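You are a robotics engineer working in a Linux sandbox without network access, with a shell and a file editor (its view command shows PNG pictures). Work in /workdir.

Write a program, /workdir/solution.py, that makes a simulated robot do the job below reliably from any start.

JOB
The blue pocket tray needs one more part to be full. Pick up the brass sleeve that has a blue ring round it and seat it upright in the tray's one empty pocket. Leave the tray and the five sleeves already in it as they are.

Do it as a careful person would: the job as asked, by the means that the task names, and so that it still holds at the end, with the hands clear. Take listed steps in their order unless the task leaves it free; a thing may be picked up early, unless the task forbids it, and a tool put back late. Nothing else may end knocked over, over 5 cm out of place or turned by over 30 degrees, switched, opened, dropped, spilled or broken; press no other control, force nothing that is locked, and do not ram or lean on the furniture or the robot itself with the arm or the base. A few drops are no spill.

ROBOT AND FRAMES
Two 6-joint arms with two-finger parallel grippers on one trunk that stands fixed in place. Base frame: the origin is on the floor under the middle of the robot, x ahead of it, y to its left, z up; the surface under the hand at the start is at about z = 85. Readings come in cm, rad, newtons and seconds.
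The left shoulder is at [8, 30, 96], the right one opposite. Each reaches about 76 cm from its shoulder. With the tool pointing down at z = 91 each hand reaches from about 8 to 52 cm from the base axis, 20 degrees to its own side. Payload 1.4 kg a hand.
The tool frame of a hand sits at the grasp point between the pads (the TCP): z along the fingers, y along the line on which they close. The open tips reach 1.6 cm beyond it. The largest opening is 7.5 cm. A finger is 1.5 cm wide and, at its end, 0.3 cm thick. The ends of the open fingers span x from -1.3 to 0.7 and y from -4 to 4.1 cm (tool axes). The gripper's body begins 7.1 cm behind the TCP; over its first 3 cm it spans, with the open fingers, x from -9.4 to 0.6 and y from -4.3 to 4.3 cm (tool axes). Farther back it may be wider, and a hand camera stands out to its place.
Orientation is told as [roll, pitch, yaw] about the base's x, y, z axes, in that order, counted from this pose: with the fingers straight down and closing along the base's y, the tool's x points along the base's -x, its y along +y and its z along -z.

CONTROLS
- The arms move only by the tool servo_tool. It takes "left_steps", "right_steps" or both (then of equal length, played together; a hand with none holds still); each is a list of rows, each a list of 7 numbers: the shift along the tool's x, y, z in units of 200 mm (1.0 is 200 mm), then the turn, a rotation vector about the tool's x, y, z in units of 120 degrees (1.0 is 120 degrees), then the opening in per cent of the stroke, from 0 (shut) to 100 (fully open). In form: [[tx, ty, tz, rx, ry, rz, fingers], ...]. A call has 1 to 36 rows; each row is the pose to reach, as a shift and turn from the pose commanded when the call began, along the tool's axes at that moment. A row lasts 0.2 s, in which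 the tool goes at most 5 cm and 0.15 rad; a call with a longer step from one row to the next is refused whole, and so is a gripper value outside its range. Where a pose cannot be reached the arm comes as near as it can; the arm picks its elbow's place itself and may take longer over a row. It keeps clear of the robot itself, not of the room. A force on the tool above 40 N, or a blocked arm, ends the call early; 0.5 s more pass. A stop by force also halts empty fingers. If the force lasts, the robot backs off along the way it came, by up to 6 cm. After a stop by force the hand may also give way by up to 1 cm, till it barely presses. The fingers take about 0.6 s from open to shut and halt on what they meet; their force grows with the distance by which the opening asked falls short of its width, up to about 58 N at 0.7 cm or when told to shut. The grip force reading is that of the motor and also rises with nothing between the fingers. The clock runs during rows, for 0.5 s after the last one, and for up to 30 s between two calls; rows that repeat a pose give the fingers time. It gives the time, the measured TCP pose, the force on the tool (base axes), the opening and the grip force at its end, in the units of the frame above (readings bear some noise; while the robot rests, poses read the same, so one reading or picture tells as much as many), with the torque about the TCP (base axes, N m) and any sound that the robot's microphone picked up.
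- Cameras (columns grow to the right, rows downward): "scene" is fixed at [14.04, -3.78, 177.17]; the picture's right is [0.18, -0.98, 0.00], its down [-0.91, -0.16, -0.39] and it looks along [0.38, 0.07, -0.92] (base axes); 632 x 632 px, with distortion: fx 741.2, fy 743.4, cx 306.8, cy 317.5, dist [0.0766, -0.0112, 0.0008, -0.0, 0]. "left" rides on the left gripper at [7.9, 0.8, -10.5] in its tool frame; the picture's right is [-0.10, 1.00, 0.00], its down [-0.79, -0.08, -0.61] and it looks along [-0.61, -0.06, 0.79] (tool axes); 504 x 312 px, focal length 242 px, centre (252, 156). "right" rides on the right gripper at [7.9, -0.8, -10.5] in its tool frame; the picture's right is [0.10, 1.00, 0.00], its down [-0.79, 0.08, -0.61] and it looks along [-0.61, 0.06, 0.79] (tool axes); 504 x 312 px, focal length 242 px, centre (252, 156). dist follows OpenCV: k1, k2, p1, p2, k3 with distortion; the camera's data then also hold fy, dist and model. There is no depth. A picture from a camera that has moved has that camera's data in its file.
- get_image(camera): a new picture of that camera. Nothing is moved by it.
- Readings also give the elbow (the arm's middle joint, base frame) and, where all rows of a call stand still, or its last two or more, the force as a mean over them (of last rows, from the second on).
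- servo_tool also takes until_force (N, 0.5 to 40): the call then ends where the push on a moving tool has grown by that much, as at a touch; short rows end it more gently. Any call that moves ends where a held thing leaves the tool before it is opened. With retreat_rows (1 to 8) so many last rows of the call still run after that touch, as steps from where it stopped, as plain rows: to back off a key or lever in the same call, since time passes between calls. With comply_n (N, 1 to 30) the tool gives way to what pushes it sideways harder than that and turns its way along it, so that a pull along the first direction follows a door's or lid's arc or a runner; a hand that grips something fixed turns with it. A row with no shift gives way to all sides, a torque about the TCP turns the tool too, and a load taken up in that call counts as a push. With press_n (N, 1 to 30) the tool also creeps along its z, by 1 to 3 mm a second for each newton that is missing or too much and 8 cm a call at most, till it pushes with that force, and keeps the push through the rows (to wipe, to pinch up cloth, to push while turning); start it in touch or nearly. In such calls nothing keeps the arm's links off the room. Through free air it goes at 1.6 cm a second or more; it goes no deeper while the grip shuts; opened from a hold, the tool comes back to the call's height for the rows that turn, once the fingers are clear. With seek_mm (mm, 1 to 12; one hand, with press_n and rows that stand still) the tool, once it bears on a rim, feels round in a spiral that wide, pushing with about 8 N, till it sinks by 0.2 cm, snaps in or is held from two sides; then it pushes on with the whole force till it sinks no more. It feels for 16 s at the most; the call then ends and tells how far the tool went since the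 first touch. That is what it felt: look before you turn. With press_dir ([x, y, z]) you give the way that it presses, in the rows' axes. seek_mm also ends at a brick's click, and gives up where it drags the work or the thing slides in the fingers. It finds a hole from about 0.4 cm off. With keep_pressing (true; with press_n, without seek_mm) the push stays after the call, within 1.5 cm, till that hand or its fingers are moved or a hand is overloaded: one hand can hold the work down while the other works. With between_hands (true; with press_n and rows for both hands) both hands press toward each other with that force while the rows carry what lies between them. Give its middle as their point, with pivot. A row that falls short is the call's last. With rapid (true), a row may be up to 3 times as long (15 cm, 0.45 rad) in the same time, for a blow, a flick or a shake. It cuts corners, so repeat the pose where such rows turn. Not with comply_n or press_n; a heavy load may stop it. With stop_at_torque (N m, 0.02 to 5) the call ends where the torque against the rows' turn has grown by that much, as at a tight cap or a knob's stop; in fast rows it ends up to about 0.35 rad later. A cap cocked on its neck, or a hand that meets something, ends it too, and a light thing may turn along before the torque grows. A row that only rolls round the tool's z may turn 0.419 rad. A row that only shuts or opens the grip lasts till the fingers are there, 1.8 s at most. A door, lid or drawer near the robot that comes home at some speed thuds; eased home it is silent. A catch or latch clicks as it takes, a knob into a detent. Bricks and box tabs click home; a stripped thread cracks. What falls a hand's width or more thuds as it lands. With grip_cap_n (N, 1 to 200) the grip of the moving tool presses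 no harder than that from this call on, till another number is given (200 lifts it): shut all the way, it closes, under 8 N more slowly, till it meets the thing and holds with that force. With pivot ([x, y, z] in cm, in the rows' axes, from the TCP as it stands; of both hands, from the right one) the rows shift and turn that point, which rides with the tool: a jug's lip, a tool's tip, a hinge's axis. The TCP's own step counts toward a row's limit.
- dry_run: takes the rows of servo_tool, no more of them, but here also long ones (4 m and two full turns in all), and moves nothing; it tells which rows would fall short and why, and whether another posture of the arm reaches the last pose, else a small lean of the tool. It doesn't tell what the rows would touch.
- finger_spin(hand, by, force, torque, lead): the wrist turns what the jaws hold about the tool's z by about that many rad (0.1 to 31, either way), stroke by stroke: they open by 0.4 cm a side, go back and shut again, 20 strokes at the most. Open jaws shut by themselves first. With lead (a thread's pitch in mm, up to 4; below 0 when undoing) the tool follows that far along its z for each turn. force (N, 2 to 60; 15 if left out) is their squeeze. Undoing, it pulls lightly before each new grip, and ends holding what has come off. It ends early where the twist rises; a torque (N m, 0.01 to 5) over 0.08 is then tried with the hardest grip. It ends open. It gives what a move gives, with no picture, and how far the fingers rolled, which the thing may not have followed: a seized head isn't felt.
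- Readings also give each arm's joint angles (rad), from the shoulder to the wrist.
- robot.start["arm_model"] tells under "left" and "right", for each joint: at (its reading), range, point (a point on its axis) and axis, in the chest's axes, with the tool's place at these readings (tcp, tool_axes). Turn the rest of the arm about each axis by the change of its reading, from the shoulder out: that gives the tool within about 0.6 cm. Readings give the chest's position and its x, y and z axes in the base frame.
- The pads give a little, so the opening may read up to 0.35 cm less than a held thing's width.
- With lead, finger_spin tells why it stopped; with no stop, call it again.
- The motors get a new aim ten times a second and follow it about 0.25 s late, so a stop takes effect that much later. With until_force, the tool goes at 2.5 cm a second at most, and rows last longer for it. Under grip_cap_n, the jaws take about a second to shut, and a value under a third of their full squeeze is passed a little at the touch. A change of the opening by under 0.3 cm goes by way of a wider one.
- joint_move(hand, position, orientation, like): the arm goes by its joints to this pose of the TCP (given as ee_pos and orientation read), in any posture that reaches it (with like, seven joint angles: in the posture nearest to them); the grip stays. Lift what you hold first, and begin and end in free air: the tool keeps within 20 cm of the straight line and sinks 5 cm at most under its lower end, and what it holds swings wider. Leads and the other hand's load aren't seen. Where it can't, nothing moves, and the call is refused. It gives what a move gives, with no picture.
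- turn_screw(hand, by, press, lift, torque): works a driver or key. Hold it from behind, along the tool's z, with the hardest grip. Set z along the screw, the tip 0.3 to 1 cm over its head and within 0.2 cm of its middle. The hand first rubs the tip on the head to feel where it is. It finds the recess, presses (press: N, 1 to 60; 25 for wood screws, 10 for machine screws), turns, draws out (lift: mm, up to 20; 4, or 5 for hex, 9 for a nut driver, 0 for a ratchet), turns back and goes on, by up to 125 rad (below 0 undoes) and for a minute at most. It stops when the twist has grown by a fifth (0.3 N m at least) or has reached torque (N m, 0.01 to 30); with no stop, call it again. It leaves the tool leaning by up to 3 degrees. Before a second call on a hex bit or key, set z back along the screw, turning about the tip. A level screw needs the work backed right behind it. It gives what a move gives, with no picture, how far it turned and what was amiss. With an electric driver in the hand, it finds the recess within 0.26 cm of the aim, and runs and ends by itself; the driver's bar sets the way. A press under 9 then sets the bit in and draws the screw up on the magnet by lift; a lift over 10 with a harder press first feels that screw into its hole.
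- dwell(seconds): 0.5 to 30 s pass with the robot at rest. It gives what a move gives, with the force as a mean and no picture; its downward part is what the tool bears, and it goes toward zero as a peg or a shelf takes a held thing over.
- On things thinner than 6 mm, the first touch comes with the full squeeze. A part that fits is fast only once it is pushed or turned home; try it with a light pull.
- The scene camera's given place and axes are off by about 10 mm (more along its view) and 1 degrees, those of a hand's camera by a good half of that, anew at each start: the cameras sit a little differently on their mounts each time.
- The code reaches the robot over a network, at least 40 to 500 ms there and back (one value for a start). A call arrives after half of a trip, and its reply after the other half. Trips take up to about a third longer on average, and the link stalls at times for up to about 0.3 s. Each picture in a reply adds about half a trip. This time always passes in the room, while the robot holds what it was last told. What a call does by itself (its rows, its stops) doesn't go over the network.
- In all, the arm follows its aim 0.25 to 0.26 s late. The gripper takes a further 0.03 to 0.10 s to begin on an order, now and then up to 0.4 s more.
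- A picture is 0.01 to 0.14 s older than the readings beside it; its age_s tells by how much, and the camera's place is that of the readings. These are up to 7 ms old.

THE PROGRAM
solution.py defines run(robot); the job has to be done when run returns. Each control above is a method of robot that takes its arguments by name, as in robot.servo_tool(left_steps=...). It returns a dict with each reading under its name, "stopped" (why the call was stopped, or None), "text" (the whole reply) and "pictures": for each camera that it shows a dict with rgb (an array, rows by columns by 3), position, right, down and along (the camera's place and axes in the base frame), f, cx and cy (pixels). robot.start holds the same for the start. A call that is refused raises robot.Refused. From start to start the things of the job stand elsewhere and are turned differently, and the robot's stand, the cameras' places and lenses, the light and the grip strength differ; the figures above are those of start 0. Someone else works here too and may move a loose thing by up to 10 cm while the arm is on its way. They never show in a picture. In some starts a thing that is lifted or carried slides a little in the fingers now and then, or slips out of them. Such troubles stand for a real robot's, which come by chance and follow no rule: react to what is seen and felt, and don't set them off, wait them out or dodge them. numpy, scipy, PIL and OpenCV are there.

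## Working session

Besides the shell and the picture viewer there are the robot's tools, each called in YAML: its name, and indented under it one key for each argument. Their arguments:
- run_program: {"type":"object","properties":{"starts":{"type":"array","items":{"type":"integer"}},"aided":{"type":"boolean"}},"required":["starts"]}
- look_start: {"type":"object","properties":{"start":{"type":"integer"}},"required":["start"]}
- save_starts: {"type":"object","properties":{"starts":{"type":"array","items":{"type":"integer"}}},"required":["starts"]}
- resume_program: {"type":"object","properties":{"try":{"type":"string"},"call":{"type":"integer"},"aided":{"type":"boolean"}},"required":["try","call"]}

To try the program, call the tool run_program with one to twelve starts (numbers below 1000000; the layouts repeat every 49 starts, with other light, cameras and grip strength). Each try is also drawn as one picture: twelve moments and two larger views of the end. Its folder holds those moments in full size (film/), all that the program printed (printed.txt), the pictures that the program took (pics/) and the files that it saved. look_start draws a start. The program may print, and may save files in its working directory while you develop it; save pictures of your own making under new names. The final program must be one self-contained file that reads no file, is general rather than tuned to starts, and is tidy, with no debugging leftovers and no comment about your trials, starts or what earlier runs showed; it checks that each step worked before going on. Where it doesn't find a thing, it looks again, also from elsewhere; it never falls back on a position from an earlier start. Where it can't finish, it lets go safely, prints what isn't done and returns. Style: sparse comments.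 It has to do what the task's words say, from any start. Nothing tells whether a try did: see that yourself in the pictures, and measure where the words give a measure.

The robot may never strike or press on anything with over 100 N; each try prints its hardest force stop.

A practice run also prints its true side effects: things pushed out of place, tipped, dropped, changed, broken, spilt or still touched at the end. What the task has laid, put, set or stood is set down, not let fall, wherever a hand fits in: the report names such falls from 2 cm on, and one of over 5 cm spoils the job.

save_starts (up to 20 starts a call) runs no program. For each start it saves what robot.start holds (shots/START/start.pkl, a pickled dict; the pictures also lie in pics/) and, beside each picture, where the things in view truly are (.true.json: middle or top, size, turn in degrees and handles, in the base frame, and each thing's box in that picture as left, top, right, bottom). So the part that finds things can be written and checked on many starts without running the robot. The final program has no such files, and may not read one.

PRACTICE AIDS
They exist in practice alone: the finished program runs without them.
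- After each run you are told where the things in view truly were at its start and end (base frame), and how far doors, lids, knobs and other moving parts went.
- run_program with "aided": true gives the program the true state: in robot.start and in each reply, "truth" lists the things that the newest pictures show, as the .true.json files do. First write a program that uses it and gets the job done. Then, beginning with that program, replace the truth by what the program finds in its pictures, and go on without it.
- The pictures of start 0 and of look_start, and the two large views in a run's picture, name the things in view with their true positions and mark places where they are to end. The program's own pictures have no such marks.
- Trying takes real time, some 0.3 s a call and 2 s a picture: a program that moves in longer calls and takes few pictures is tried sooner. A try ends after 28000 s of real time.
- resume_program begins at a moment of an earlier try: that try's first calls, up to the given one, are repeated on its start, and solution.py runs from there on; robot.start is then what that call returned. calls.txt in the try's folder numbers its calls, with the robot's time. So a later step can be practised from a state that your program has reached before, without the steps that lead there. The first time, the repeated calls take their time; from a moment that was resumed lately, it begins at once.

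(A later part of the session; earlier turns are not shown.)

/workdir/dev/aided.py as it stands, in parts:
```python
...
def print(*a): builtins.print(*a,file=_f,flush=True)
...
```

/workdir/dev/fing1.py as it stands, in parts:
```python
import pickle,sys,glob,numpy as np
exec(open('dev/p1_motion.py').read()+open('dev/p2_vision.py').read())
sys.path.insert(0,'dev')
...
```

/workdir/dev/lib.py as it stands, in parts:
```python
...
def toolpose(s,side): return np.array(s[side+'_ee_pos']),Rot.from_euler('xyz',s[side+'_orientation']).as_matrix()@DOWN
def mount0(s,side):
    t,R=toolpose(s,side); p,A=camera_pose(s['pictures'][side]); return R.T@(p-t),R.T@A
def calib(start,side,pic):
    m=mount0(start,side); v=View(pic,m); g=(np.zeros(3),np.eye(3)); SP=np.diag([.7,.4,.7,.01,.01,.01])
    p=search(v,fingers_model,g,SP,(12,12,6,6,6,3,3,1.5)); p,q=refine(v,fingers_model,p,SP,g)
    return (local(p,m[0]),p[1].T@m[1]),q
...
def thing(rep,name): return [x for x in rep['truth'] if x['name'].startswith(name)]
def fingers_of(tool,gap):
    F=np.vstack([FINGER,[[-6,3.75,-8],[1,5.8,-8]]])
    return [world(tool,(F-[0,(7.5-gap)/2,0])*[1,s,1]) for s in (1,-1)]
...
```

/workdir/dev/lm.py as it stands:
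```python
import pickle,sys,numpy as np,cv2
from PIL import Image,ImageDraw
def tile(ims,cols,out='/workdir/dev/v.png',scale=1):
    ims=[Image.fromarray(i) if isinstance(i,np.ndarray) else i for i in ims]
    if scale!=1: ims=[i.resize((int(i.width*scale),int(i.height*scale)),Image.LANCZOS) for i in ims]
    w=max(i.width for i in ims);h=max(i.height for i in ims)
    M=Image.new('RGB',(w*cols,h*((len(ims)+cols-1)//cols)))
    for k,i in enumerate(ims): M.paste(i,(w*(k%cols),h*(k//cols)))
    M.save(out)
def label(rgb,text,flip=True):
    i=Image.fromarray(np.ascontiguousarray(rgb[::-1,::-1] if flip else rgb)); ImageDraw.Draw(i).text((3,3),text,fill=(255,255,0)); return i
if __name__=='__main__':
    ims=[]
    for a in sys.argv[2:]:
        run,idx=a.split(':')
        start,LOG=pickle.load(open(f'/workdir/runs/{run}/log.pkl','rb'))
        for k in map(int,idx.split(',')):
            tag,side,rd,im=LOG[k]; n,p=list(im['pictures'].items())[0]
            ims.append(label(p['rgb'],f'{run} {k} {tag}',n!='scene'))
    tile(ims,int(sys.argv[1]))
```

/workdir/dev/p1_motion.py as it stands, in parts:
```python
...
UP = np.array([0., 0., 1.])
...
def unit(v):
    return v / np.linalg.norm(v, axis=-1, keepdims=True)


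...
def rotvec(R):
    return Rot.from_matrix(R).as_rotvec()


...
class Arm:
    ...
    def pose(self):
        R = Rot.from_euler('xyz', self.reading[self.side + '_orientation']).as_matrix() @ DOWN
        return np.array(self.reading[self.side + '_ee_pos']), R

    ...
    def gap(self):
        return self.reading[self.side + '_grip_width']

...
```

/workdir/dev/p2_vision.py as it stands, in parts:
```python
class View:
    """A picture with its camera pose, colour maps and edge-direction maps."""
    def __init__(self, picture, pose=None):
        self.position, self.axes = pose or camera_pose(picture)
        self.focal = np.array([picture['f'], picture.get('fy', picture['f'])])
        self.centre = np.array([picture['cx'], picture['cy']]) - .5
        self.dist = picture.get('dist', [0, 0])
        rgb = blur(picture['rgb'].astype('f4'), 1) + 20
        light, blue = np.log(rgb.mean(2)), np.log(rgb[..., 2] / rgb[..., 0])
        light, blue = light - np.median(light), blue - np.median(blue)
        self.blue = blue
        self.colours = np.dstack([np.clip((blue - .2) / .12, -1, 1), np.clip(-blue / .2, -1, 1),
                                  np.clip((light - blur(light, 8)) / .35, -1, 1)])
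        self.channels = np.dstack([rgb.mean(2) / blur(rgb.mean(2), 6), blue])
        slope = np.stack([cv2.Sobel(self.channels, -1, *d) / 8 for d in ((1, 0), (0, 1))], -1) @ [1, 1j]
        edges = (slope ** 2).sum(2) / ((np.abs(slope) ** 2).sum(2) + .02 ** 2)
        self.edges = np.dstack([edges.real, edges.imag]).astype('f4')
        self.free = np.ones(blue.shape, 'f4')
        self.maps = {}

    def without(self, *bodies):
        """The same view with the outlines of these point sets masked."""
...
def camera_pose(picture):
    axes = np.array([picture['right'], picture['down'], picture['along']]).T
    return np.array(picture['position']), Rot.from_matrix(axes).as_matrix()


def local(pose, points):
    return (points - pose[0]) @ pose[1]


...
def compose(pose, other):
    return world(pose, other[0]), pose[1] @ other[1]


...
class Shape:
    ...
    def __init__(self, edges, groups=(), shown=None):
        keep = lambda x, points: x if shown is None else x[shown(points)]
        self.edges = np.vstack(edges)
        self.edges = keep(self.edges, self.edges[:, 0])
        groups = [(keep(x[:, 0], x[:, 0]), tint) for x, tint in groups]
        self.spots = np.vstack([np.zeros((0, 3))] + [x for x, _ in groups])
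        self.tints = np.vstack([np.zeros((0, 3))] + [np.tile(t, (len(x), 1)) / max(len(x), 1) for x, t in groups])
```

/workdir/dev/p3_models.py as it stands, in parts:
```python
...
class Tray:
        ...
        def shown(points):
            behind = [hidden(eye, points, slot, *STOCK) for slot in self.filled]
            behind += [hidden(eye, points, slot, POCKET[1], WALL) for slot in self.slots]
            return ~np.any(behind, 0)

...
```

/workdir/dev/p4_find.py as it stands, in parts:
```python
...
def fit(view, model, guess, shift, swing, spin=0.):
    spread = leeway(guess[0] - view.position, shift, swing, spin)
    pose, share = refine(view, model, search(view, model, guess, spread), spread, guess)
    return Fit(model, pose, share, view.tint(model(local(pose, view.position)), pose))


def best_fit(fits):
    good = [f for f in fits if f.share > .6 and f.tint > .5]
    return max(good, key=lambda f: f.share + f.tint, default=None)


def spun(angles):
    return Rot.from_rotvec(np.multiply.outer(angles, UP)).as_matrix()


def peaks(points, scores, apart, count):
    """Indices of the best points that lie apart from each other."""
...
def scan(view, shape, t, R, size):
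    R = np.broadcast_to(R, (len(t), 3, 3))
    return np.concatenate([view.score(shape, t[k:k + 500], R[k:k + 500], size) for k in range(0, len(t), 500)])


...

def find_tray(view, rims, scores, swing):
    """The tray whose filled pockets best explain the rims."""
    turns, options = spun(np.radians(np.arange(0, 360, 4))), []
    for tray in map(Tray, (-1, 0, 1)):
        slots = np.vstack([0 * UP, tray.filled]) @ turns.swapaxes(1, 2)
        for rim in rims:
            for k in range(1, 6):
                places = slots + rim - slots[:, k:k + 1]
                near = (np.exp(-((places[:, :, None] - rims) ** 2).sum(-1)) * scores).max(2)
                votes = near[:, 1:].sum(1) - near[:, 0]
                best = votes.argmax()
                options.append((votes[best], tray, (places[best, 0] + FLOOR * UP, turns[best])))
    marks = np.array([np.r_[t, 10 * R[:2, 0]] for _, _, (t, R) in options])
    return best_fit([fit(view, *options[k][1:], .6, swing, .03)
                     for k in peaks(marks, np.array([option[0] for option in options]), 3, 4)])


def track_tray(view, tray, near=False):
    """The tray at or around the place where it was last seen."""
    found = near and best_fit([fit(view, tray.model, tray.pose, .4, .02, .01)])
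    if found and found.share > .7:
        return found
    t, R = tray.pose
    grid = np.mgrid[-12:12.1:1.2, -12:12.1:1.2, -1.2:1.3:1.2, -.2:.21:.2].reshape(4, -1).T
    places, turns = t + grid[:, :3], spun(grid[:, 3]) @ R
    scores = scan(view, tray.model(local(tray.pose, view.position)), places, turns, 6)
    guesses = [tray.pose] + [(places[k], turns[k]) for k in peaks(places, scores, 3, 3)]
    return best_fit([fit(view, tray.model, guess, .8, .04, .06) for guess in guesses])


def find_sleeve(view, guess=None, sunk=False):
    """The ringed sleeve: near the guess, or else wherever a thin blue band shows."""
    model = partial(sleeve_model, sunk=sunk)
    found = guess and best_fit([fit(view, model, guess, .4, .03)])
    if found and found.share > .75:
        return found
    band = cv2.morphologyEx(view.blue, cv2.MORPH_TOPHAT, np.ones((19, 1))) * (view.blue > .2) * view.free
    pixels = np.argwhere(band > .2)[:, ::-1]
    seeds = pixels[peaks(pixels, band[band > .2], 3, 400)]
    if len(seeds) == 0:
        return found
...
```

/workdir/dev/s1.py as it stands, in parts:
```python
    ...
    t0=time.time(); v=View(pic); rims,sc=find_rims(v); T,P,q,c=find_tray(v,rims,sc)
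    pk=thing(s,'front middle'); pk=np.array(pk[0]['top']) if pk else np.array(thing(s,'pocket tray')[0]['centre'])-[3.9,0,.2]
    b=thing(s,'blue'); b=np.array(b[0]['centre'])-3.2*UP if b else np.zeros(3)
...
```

View /workdir/dev/v.png

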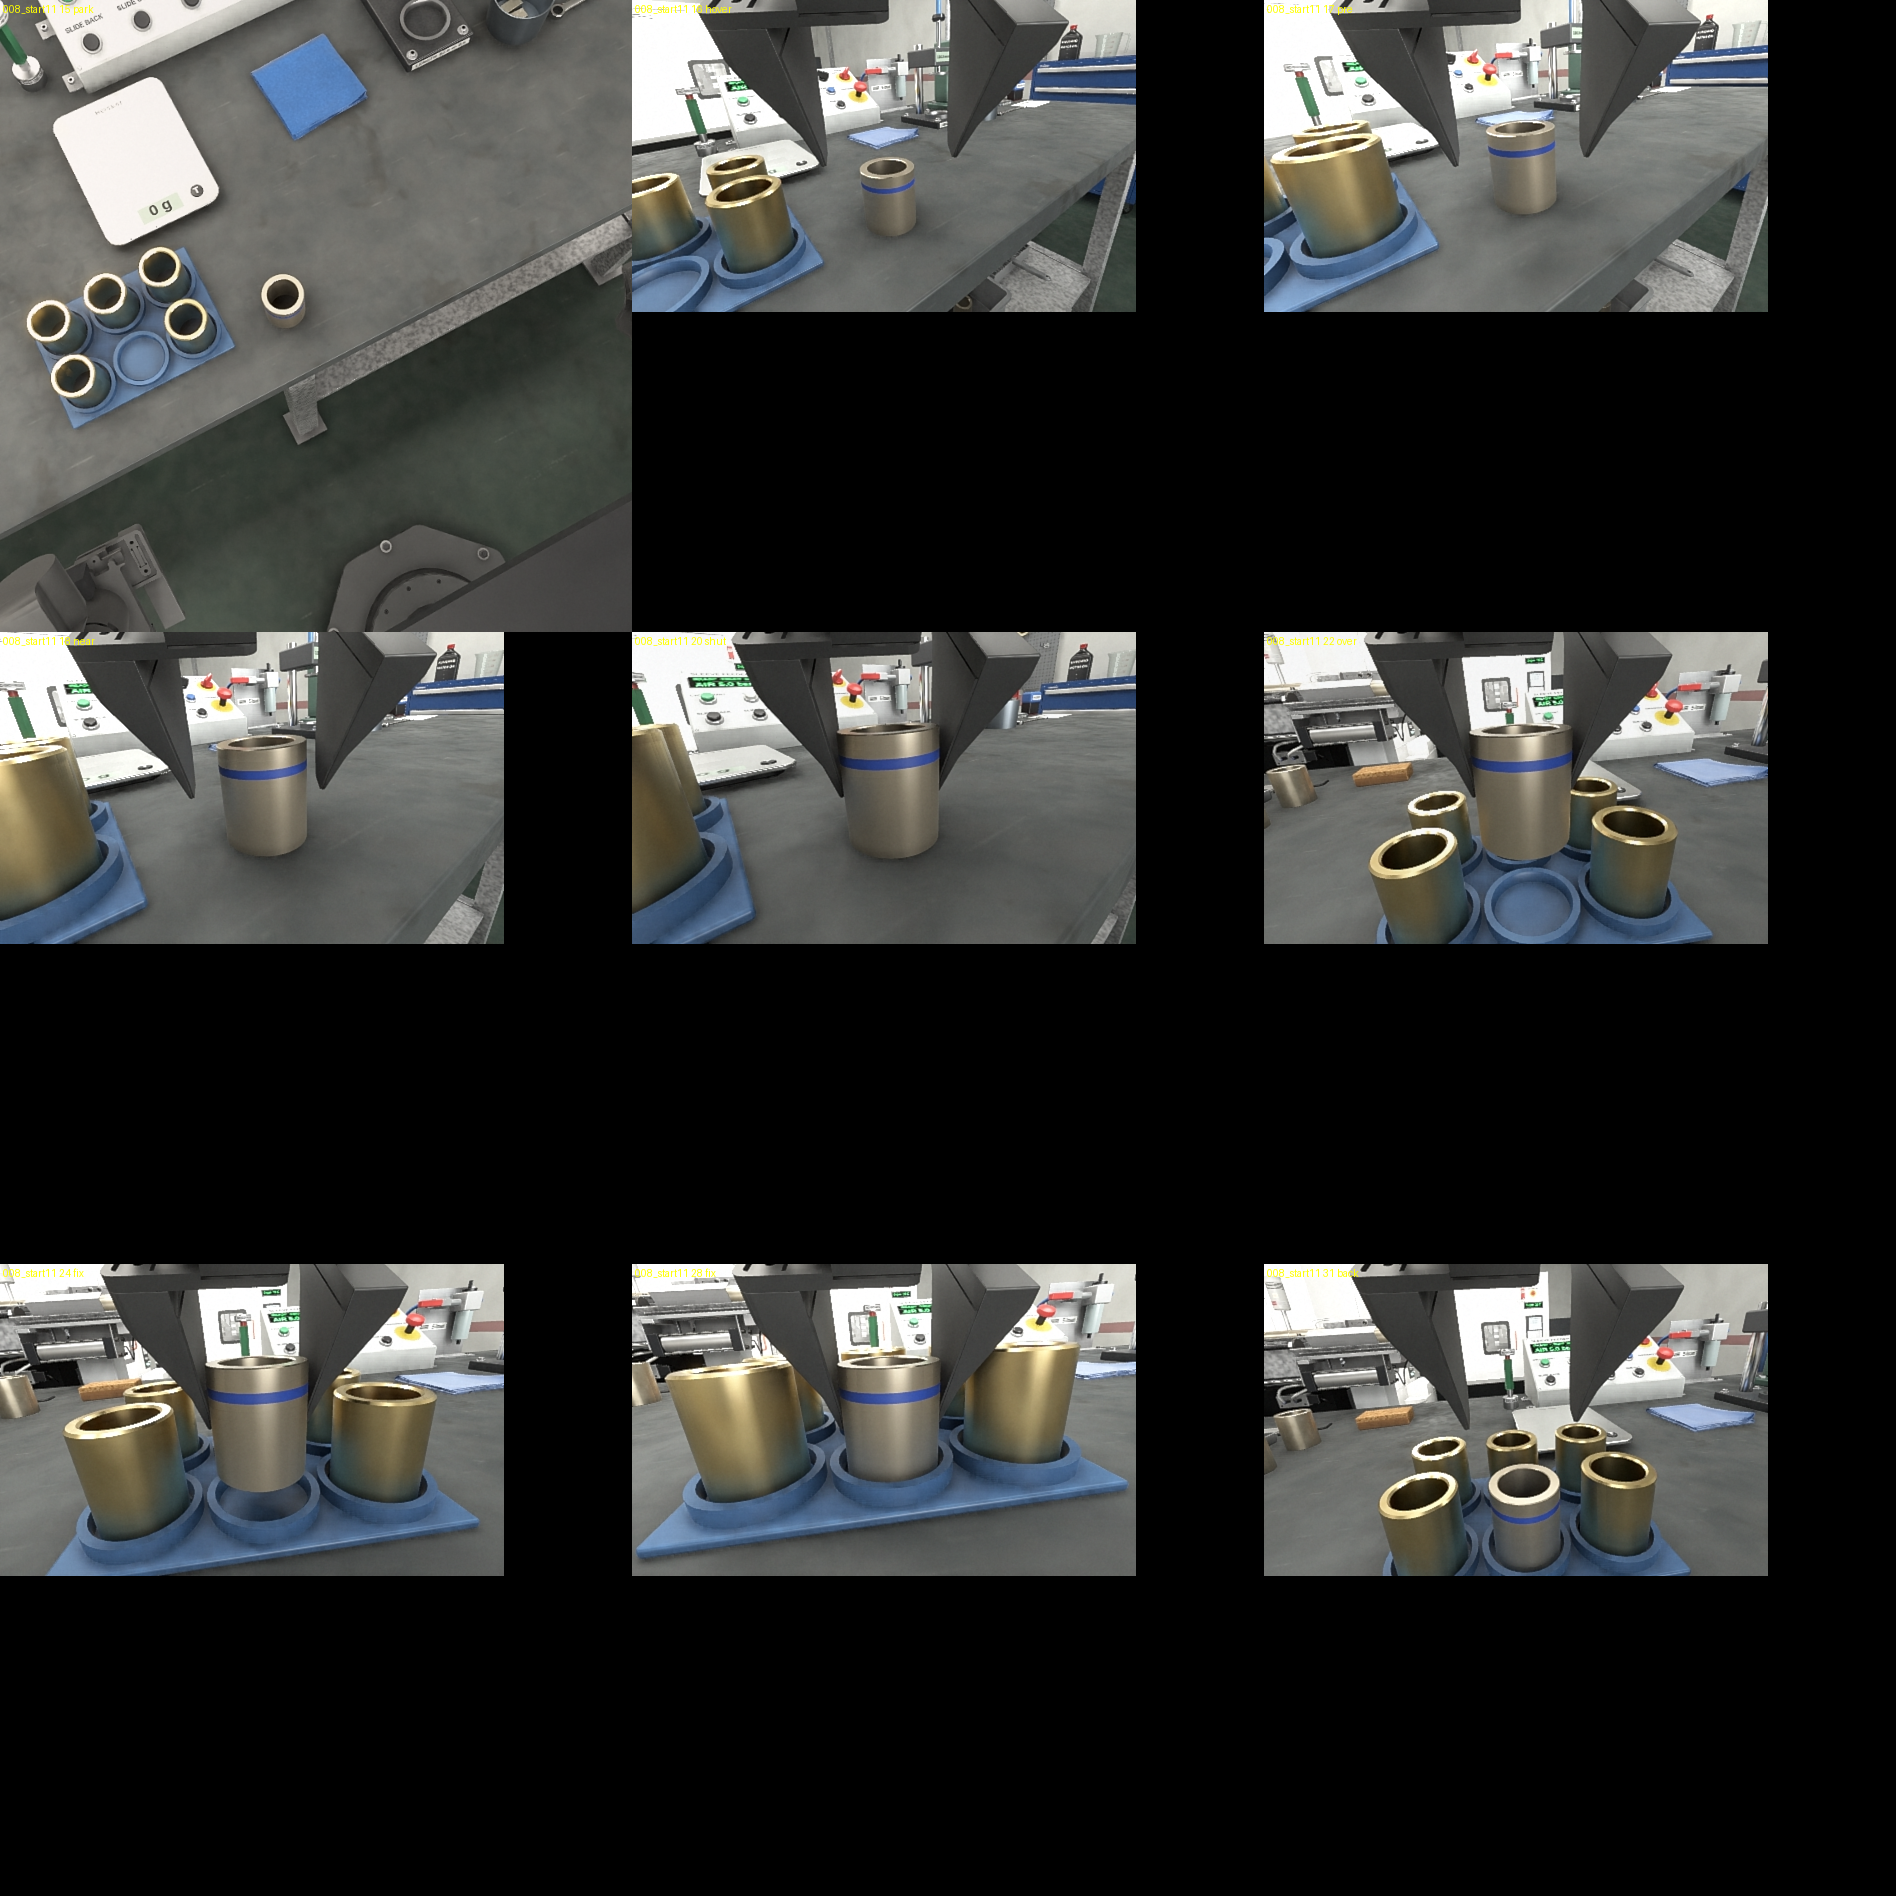

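```bash
cd /workdir; python3 - <<'E'
import re
p='dev/p2_vision.py'; s=open(p).read()
s=s.replace("""        self.blue = blue
""","""        self.light, self.blue = light, blue
""")
s=s.replace("""        keep = lambda x, points: x if shown is None else x[shown(points)]
        self.edges = np.vstack(edges)
        self.edges = keep(self.edges, self.edges[:, 0])
        groups = [(keep(x[:, 0], x[:, 0]), tint) for x, tint in groups]
""","""        def keep(samples):
            visible = shown and shown(samples[:, 0])
            return samples[visible] if np.any(visible) else samples

        self.edges = keep(np.vstack(edges))
        groups = [(keep(x)[:, 0], tint) for x, tint in groups]
""")
s=s.replace("/ max(len(x), 1) for x, t in groups","/ len(x) for x, t in groups")
open(p,'w').write(s)
E
cat > dev/t5.py <<'E'
exec(open('dev/lib.py').read())
D=[]
for f in sorted(glob.glob('runs/00[78]*/log.pkl')):
    start,LOG=pickle.load(open(f,'rb'))
    for tag,side,rd,im in LOG:
        if side in im['pictures']:
            m=mount0(start,side); a=compose(toolpose(rd,side),m); b=camera_pose(im['pictures'][side])
            D.append((np.linalg.norm(a[0]-b[0]),np.degrees(np.linalg.norm(rotvec(a[1]@b[1].T)))))
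D=np.array(D); print(np.percentile(D,[50,90,99,100],axis=0))
E
python3 dev/t5.py
```

```text
[[0.04 0.09]
 [0.08 0.17]
 [0.59 1.12]
 [0.94 2.24]]
```

```bash
cd /workdir; python3 - <<'E'
p='dev/p4_find.py'; s=open(p).read()
a=s.index('def find_tray'); 
s=s[:a]+'''def find_tray(view, rims, scores, swing):
    """The tray whose filled pockets best explain the rims."""
    turns, options = spun(np.radians(np.arange(0, 360, 4))), []
    for tray in map(Tray, (-1, 0, 1)):
        slots = np.vstack([0 * UP, tray.filled]) @ turns.swapaxes(1, 2)
        for rim in rims:
            for k in range(1, 6):
                places = slots + rim - slots[:, k:k + 1]
                near = (np.exp(-((places[:, :, None] - rims) ** 2).sum(-1)) * scores).max(2)
                votes = near[:, 1:].sum(1) - near[:, 0]
                best = votes.argmax()
                options.append((votes[best], tray, (places[best, 0] + FLOOR * UP, turns[best])))
    marks = np.array([np.r_[t, 10 * R[:2, 0]] for _, _, (t, R) in options])
    return best_fit([fit(view, *options[k][1:], .6, swing, .03)
                     for k in peaks(marks, np.array([option[0] for option in options]), 3, 4)])


def track_tray(view, tray):
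    """The tray at or around the place where it was last seen."""
    found = best_fit([fit(view, tray.model, tray.pose, .4, .02, .01)])
    if found and found.share > .8:
        return found
    t, R = tray.pose
    grid = np.mgrid[-12:12.1:1.2, -12:12.1:1.2, -1.2:1.3:1.2, -.2:.21:.2].reshape(4, -1).T
    places, turns = t + grid[:, :3], spun(grid[:, 3]) @ R
    scores = scan(view, tray.model(local(tray.pose, view.position)), places, turns, 6)
    guesses = [tray.pose] + [(places[k], turns[k]) for k in peaks(places, scores, 3, 3)]
    return best_fit([found] + [fit(view, tray.model, guess, .8, .04, .06) for guess in guesses])


def track_sleeve(view, guess, sunk=False):
    """The ringed sleeve near a guess."""
    fits = []
    for shift, swing in ((.3, .03), (.8, .08)):
        fits.append(fit(view, partial(sleeve_model, sunk=sunk), guess, shift, swing))
        if fits[-1].share > .8 and fits[-1].tint > .5:
            break
    return best_fit(fits)


def find_sleeve(view, sunk=False):
    """The ringed sleeve, wherever a thin blue band shows at the height of one that stands on the bench."""
    model = partial(sleeve_model, sunk=sunk)
    band = cv2.morphologyEx(view.blue, cv2.MORPH_TOPHAT, np.ones((19, 1))) * (view.blue > .2) * view.free
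    pixels = np.argwhere(band > .2)[:, ::-1]
    seeds = pixels[peaks(pixels, band[band > .2], 3, 400)]
    rays = np.multiply.outer(np.geomspace(7, 50, 24), view.ray(seeds)).reshape(-1, 3)
    feet = view.position + rays + RADIUS * unit(rays * [1, 1, 0]) - np.mean(BAND) * UP
    stands = lambda foot: np.abs(foot[..., 2] - BENCH) < 2 + .12 * np.linalg.norm(foot - view.position, axis=-1)
    feet, rays = feet[stands(feet)], rays[stands(feet)]
    if len(feet) == 0:
        return None
    eye = np.array([18., 0, view.position[2] - BENCH])
    scores = scan(view, model(eye), feet, spun(np.arctan2(-rays[:, 1], -rays[:, 0])), 3)
    fits = [fit(view, model, (feet[k], np.eye(3)), .6, .05) for k in peaks(feet, scores, 3, 4)]
    return best_fit([f for f in fits if stands(f.pose[0]) and f.share + f.tint > 1.45])
'''
s=s.replace("if f.share > .6 and f.tint > .5]","if f and f.share > .6 and f.tint > .5]")
open(p,'w').write(s)
E
cat > dev/v3.py <<'E'
exec(open('dev/lib.py').read())
rng=np.random.default_rng(1)
for f in sorted(glob.glob('runs/00[78]*/log.pkl'))[int(sys.argv[1])::2]:
    start,LOG=pickle.load(open(f,'rb')); M={}; out=[]; pk=np.array(thing(start,'front middle')[0]['top'])
    for k,(tag,side,rd,im) in enumerate(LOG):
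        if side not in im['pictures']: continue
        pic=im['pictures'][side]
        if side not in M: M[side]=calib(start,side,pic)[0]
        if tag not in ('hover','pre','near','back','trouble'): continue
        tool=toolpose(rd,side); v=View(pic,compose(tool,M[side])); vf=v.without(*fingers_of(tool,rd[side+'_grip_width']))
        c=thing(im,'blue'); c=np.array(c[0]['centre'])-3.1*UP if c else None
        sunk=c is not None and np.linalg.norm(c-pk)<1
        t0=time.time(); F=find_sleeve(vf,sunk)
        s=f'{k}{tag}:'+(('none' if c is None else 'MISS') if not F else 'FALSE' if c is None else f'{F.share:.2f}/{F.tint:.2f}/{np.linalg.norm(F.pose[0]-c):.1f}')
        if F: s+=str(np.degrees((tool[1].T@np.cross(F.pose[1][:,2],UP))).round().astype(int)).replace(' ',',')
        out.append(s)
    print(f[5:16],'  '.join(out),round(time.time()-t0,1),flush=True)
E
(python3 dev/v3.py 0 > /tmp/a.txt 2>&1 & python3 dev/v3.py 1 > /tmp/b.txt 2>&1; wait); cat /tmp/a.txt /tmp/b.txt | sed 's/,,*/,/g'
```

```text
007_start12 1hover:0.99/0.96/0.2[0,0,0]  2pre:0.97/0.96/0.4[0,0,0]  3near:0.99/0.96/0.3[0,0,0]  16back:0.96/0.82/0.5[0,1,0] 0.4
007_start4/ 1hover:0.99/0.97/1.9[,1,-3,-1]  2pre:0.97/0.97/1.5[,1,-4,-1]  3near:0.99/0.97/1.1[,1,-4,-1]  11back:0.98/0.96/1.7[,1,-4,-1]  13hover:0.95/0.94/1.1[-1,1,0]  14pre:0.95/0.96/0.8[0,1,0]  15near:0.98/0.95/0.6[-1,1,0]  28back:0.98/0.85/0.7[-1,2,0] 0.4
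008_start10 1hover:0.96/0.93/0.6[,0,-1,0]  2pre:0.94/0.96/0.6[-1,-1,1]  3near:0.93/0.96/0.3[-1,-1,1]  16back:0.97/0.94/0.4[0,0,0] 0.4
008_start13 1hover:0.94/0.99/1.1[0,1,0]  2pre:0.93/0.99/0.9[,0,-2,0]  3near:0.97/0.99/1.0[0,1,0]  11back:0.98/0.99/1.1[0,1,0]  13hover:0.97/0.99/0.9[0,1,0]  14pre:0.98/0.99/0.8[0,1,0]  15near:0.99/0.99/0.7[0,1,0]  28back:0.98/0.90/0.8[0,2,0] 0.4
008_start35 1hover:0.84/0.98/1.7[-1,1,2]  2pre:0.97/0.97/1.2[-1,1,3]  3near:0.97/0.96/1.2[-1,1,3]  6trouble:1.00/0.97/1.1[,0,-1,1]  7trouble:MISS  10hover:0.95/0.97/1.5[-1,1,2]  11pre:0.98/0.97/1.1[-1,1,2]  12near:0.98/0.97/1.0[-1,1,2]  20back:0.94/0.96/1.4[-1,2,2]  22hover:0.97/0.97/0.9[-2,2,1]  23pre:0.97/0.97/0.8[-2,2,1]  24near:0.99/0.97/0.7[-2,2,1]  37back:0.97/0.83/0.9[-2,2,1] 0.4
008_start5/ 1hover:0.97/0.95/1.5[,2,-2,-1]  2pre:0.97/0.95/1.3[,2,-3,-2]  3near:0.99/0.95/1.0[,2,-3,-2]  11back:0.98/0.97/1.3[,2,-2,-2]  13hover:0.94/0.94/0.9[,1,-1,0]  14pre:0.96/0.94/0.8[,1,-1,0]  15near:0.99/0.94/0.4[,1,-1,0]  28back:0.97/0.80/0.7[,1,1,-1] 0.4
007_start3/ 1hover:0.93/0.91/0.6[0,1,0]  2pre:0.87/0.94/0.6[,0,-1,0]  3near:0.90/0.94/0.6[0,0,0]  11back:0.97/0.94/0.7[0,1,0]  13hover:0.95/0.92/0.6[0,1,0]  14pre:0.95/0.94/0.6[0,0,0]  15near:0.94/0.94/0.5[0,0,0]  28back:0.93/0.85/0.5[0,1,0] 0.4
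007_start8/ 1hover:0.96/0.98/1.7[,2,2,-2]  2pre:0.97/0.98/1.5[,2,2,-2]  3near:0.94/0.98/1.4[,3,1,-2]  16back:0.97/0.88/1.0[,2,2,-2] 0.5
008_start11 1hover:0.99/0.97/1.8[-2,-3,1]  2pre:0.97/0.96/1.6[-2,-4,1]  3near:0.97/0.96/1.2[-2,-4,1]  11back:0.97/0.98/3.6[-2,-7,1]  12trouble:0.87/0.93/2.3[0,0,0]  13trouble:0.84/0.90/5.6[,1,-2,0]  16hover:0.97/0.96/1.1[-1,1,1]  17pre:0.96/0.96/0.9[-1,1,1]  18near:0.98/0.96/1.0[-1,1,1]  31back:0.98/0.87/0.9[-1,1,1] 0.4
008_start14 1hover:0.97/0.97/2.0[1,3,0]  2pre:0.97/0.97/1.6[,1,3,-1]  3near:0.99/0.97/1.5[,1,3,-1]  16back:0.97/0.85/1.6[,1,4,-1] 0.4
008_start40 1hover:0.89/0.93/4.2[-1,1,2]  2pre:0.98/0.96/3.8[-1,3,2]  3near:MISS  4trouble:MISS  5trouble:MISS 0.5
008_start6/ 1hover:0.92/0.95/1.8[-1,2,1]  2pre:0.94/0.95/1.6[-1,0,2]  3near:0.97/0.94/1.6[-1,2,1]  6trouble:MISS  7trouble:1.00/0.95/1.9[0,1,0]  10hover:0.98/0.95/1.8[-1,3,1]  11pre:0.92/0.95/1.5[-1,1,2]  12near:0.88/0.95/1.3[-1,0,1]  20back:0.99/0.95/1.8[-1,3,1]  22hover:0.97/0.95/0.3[,1,1,-1]  23pre:0.96/0.96/0.3[,1,0,-1]  24near:0.97/0.96/0.3[,1,0,-1]  37back:0.97/0.91/0.4[,1,1,-1] 0.4
```

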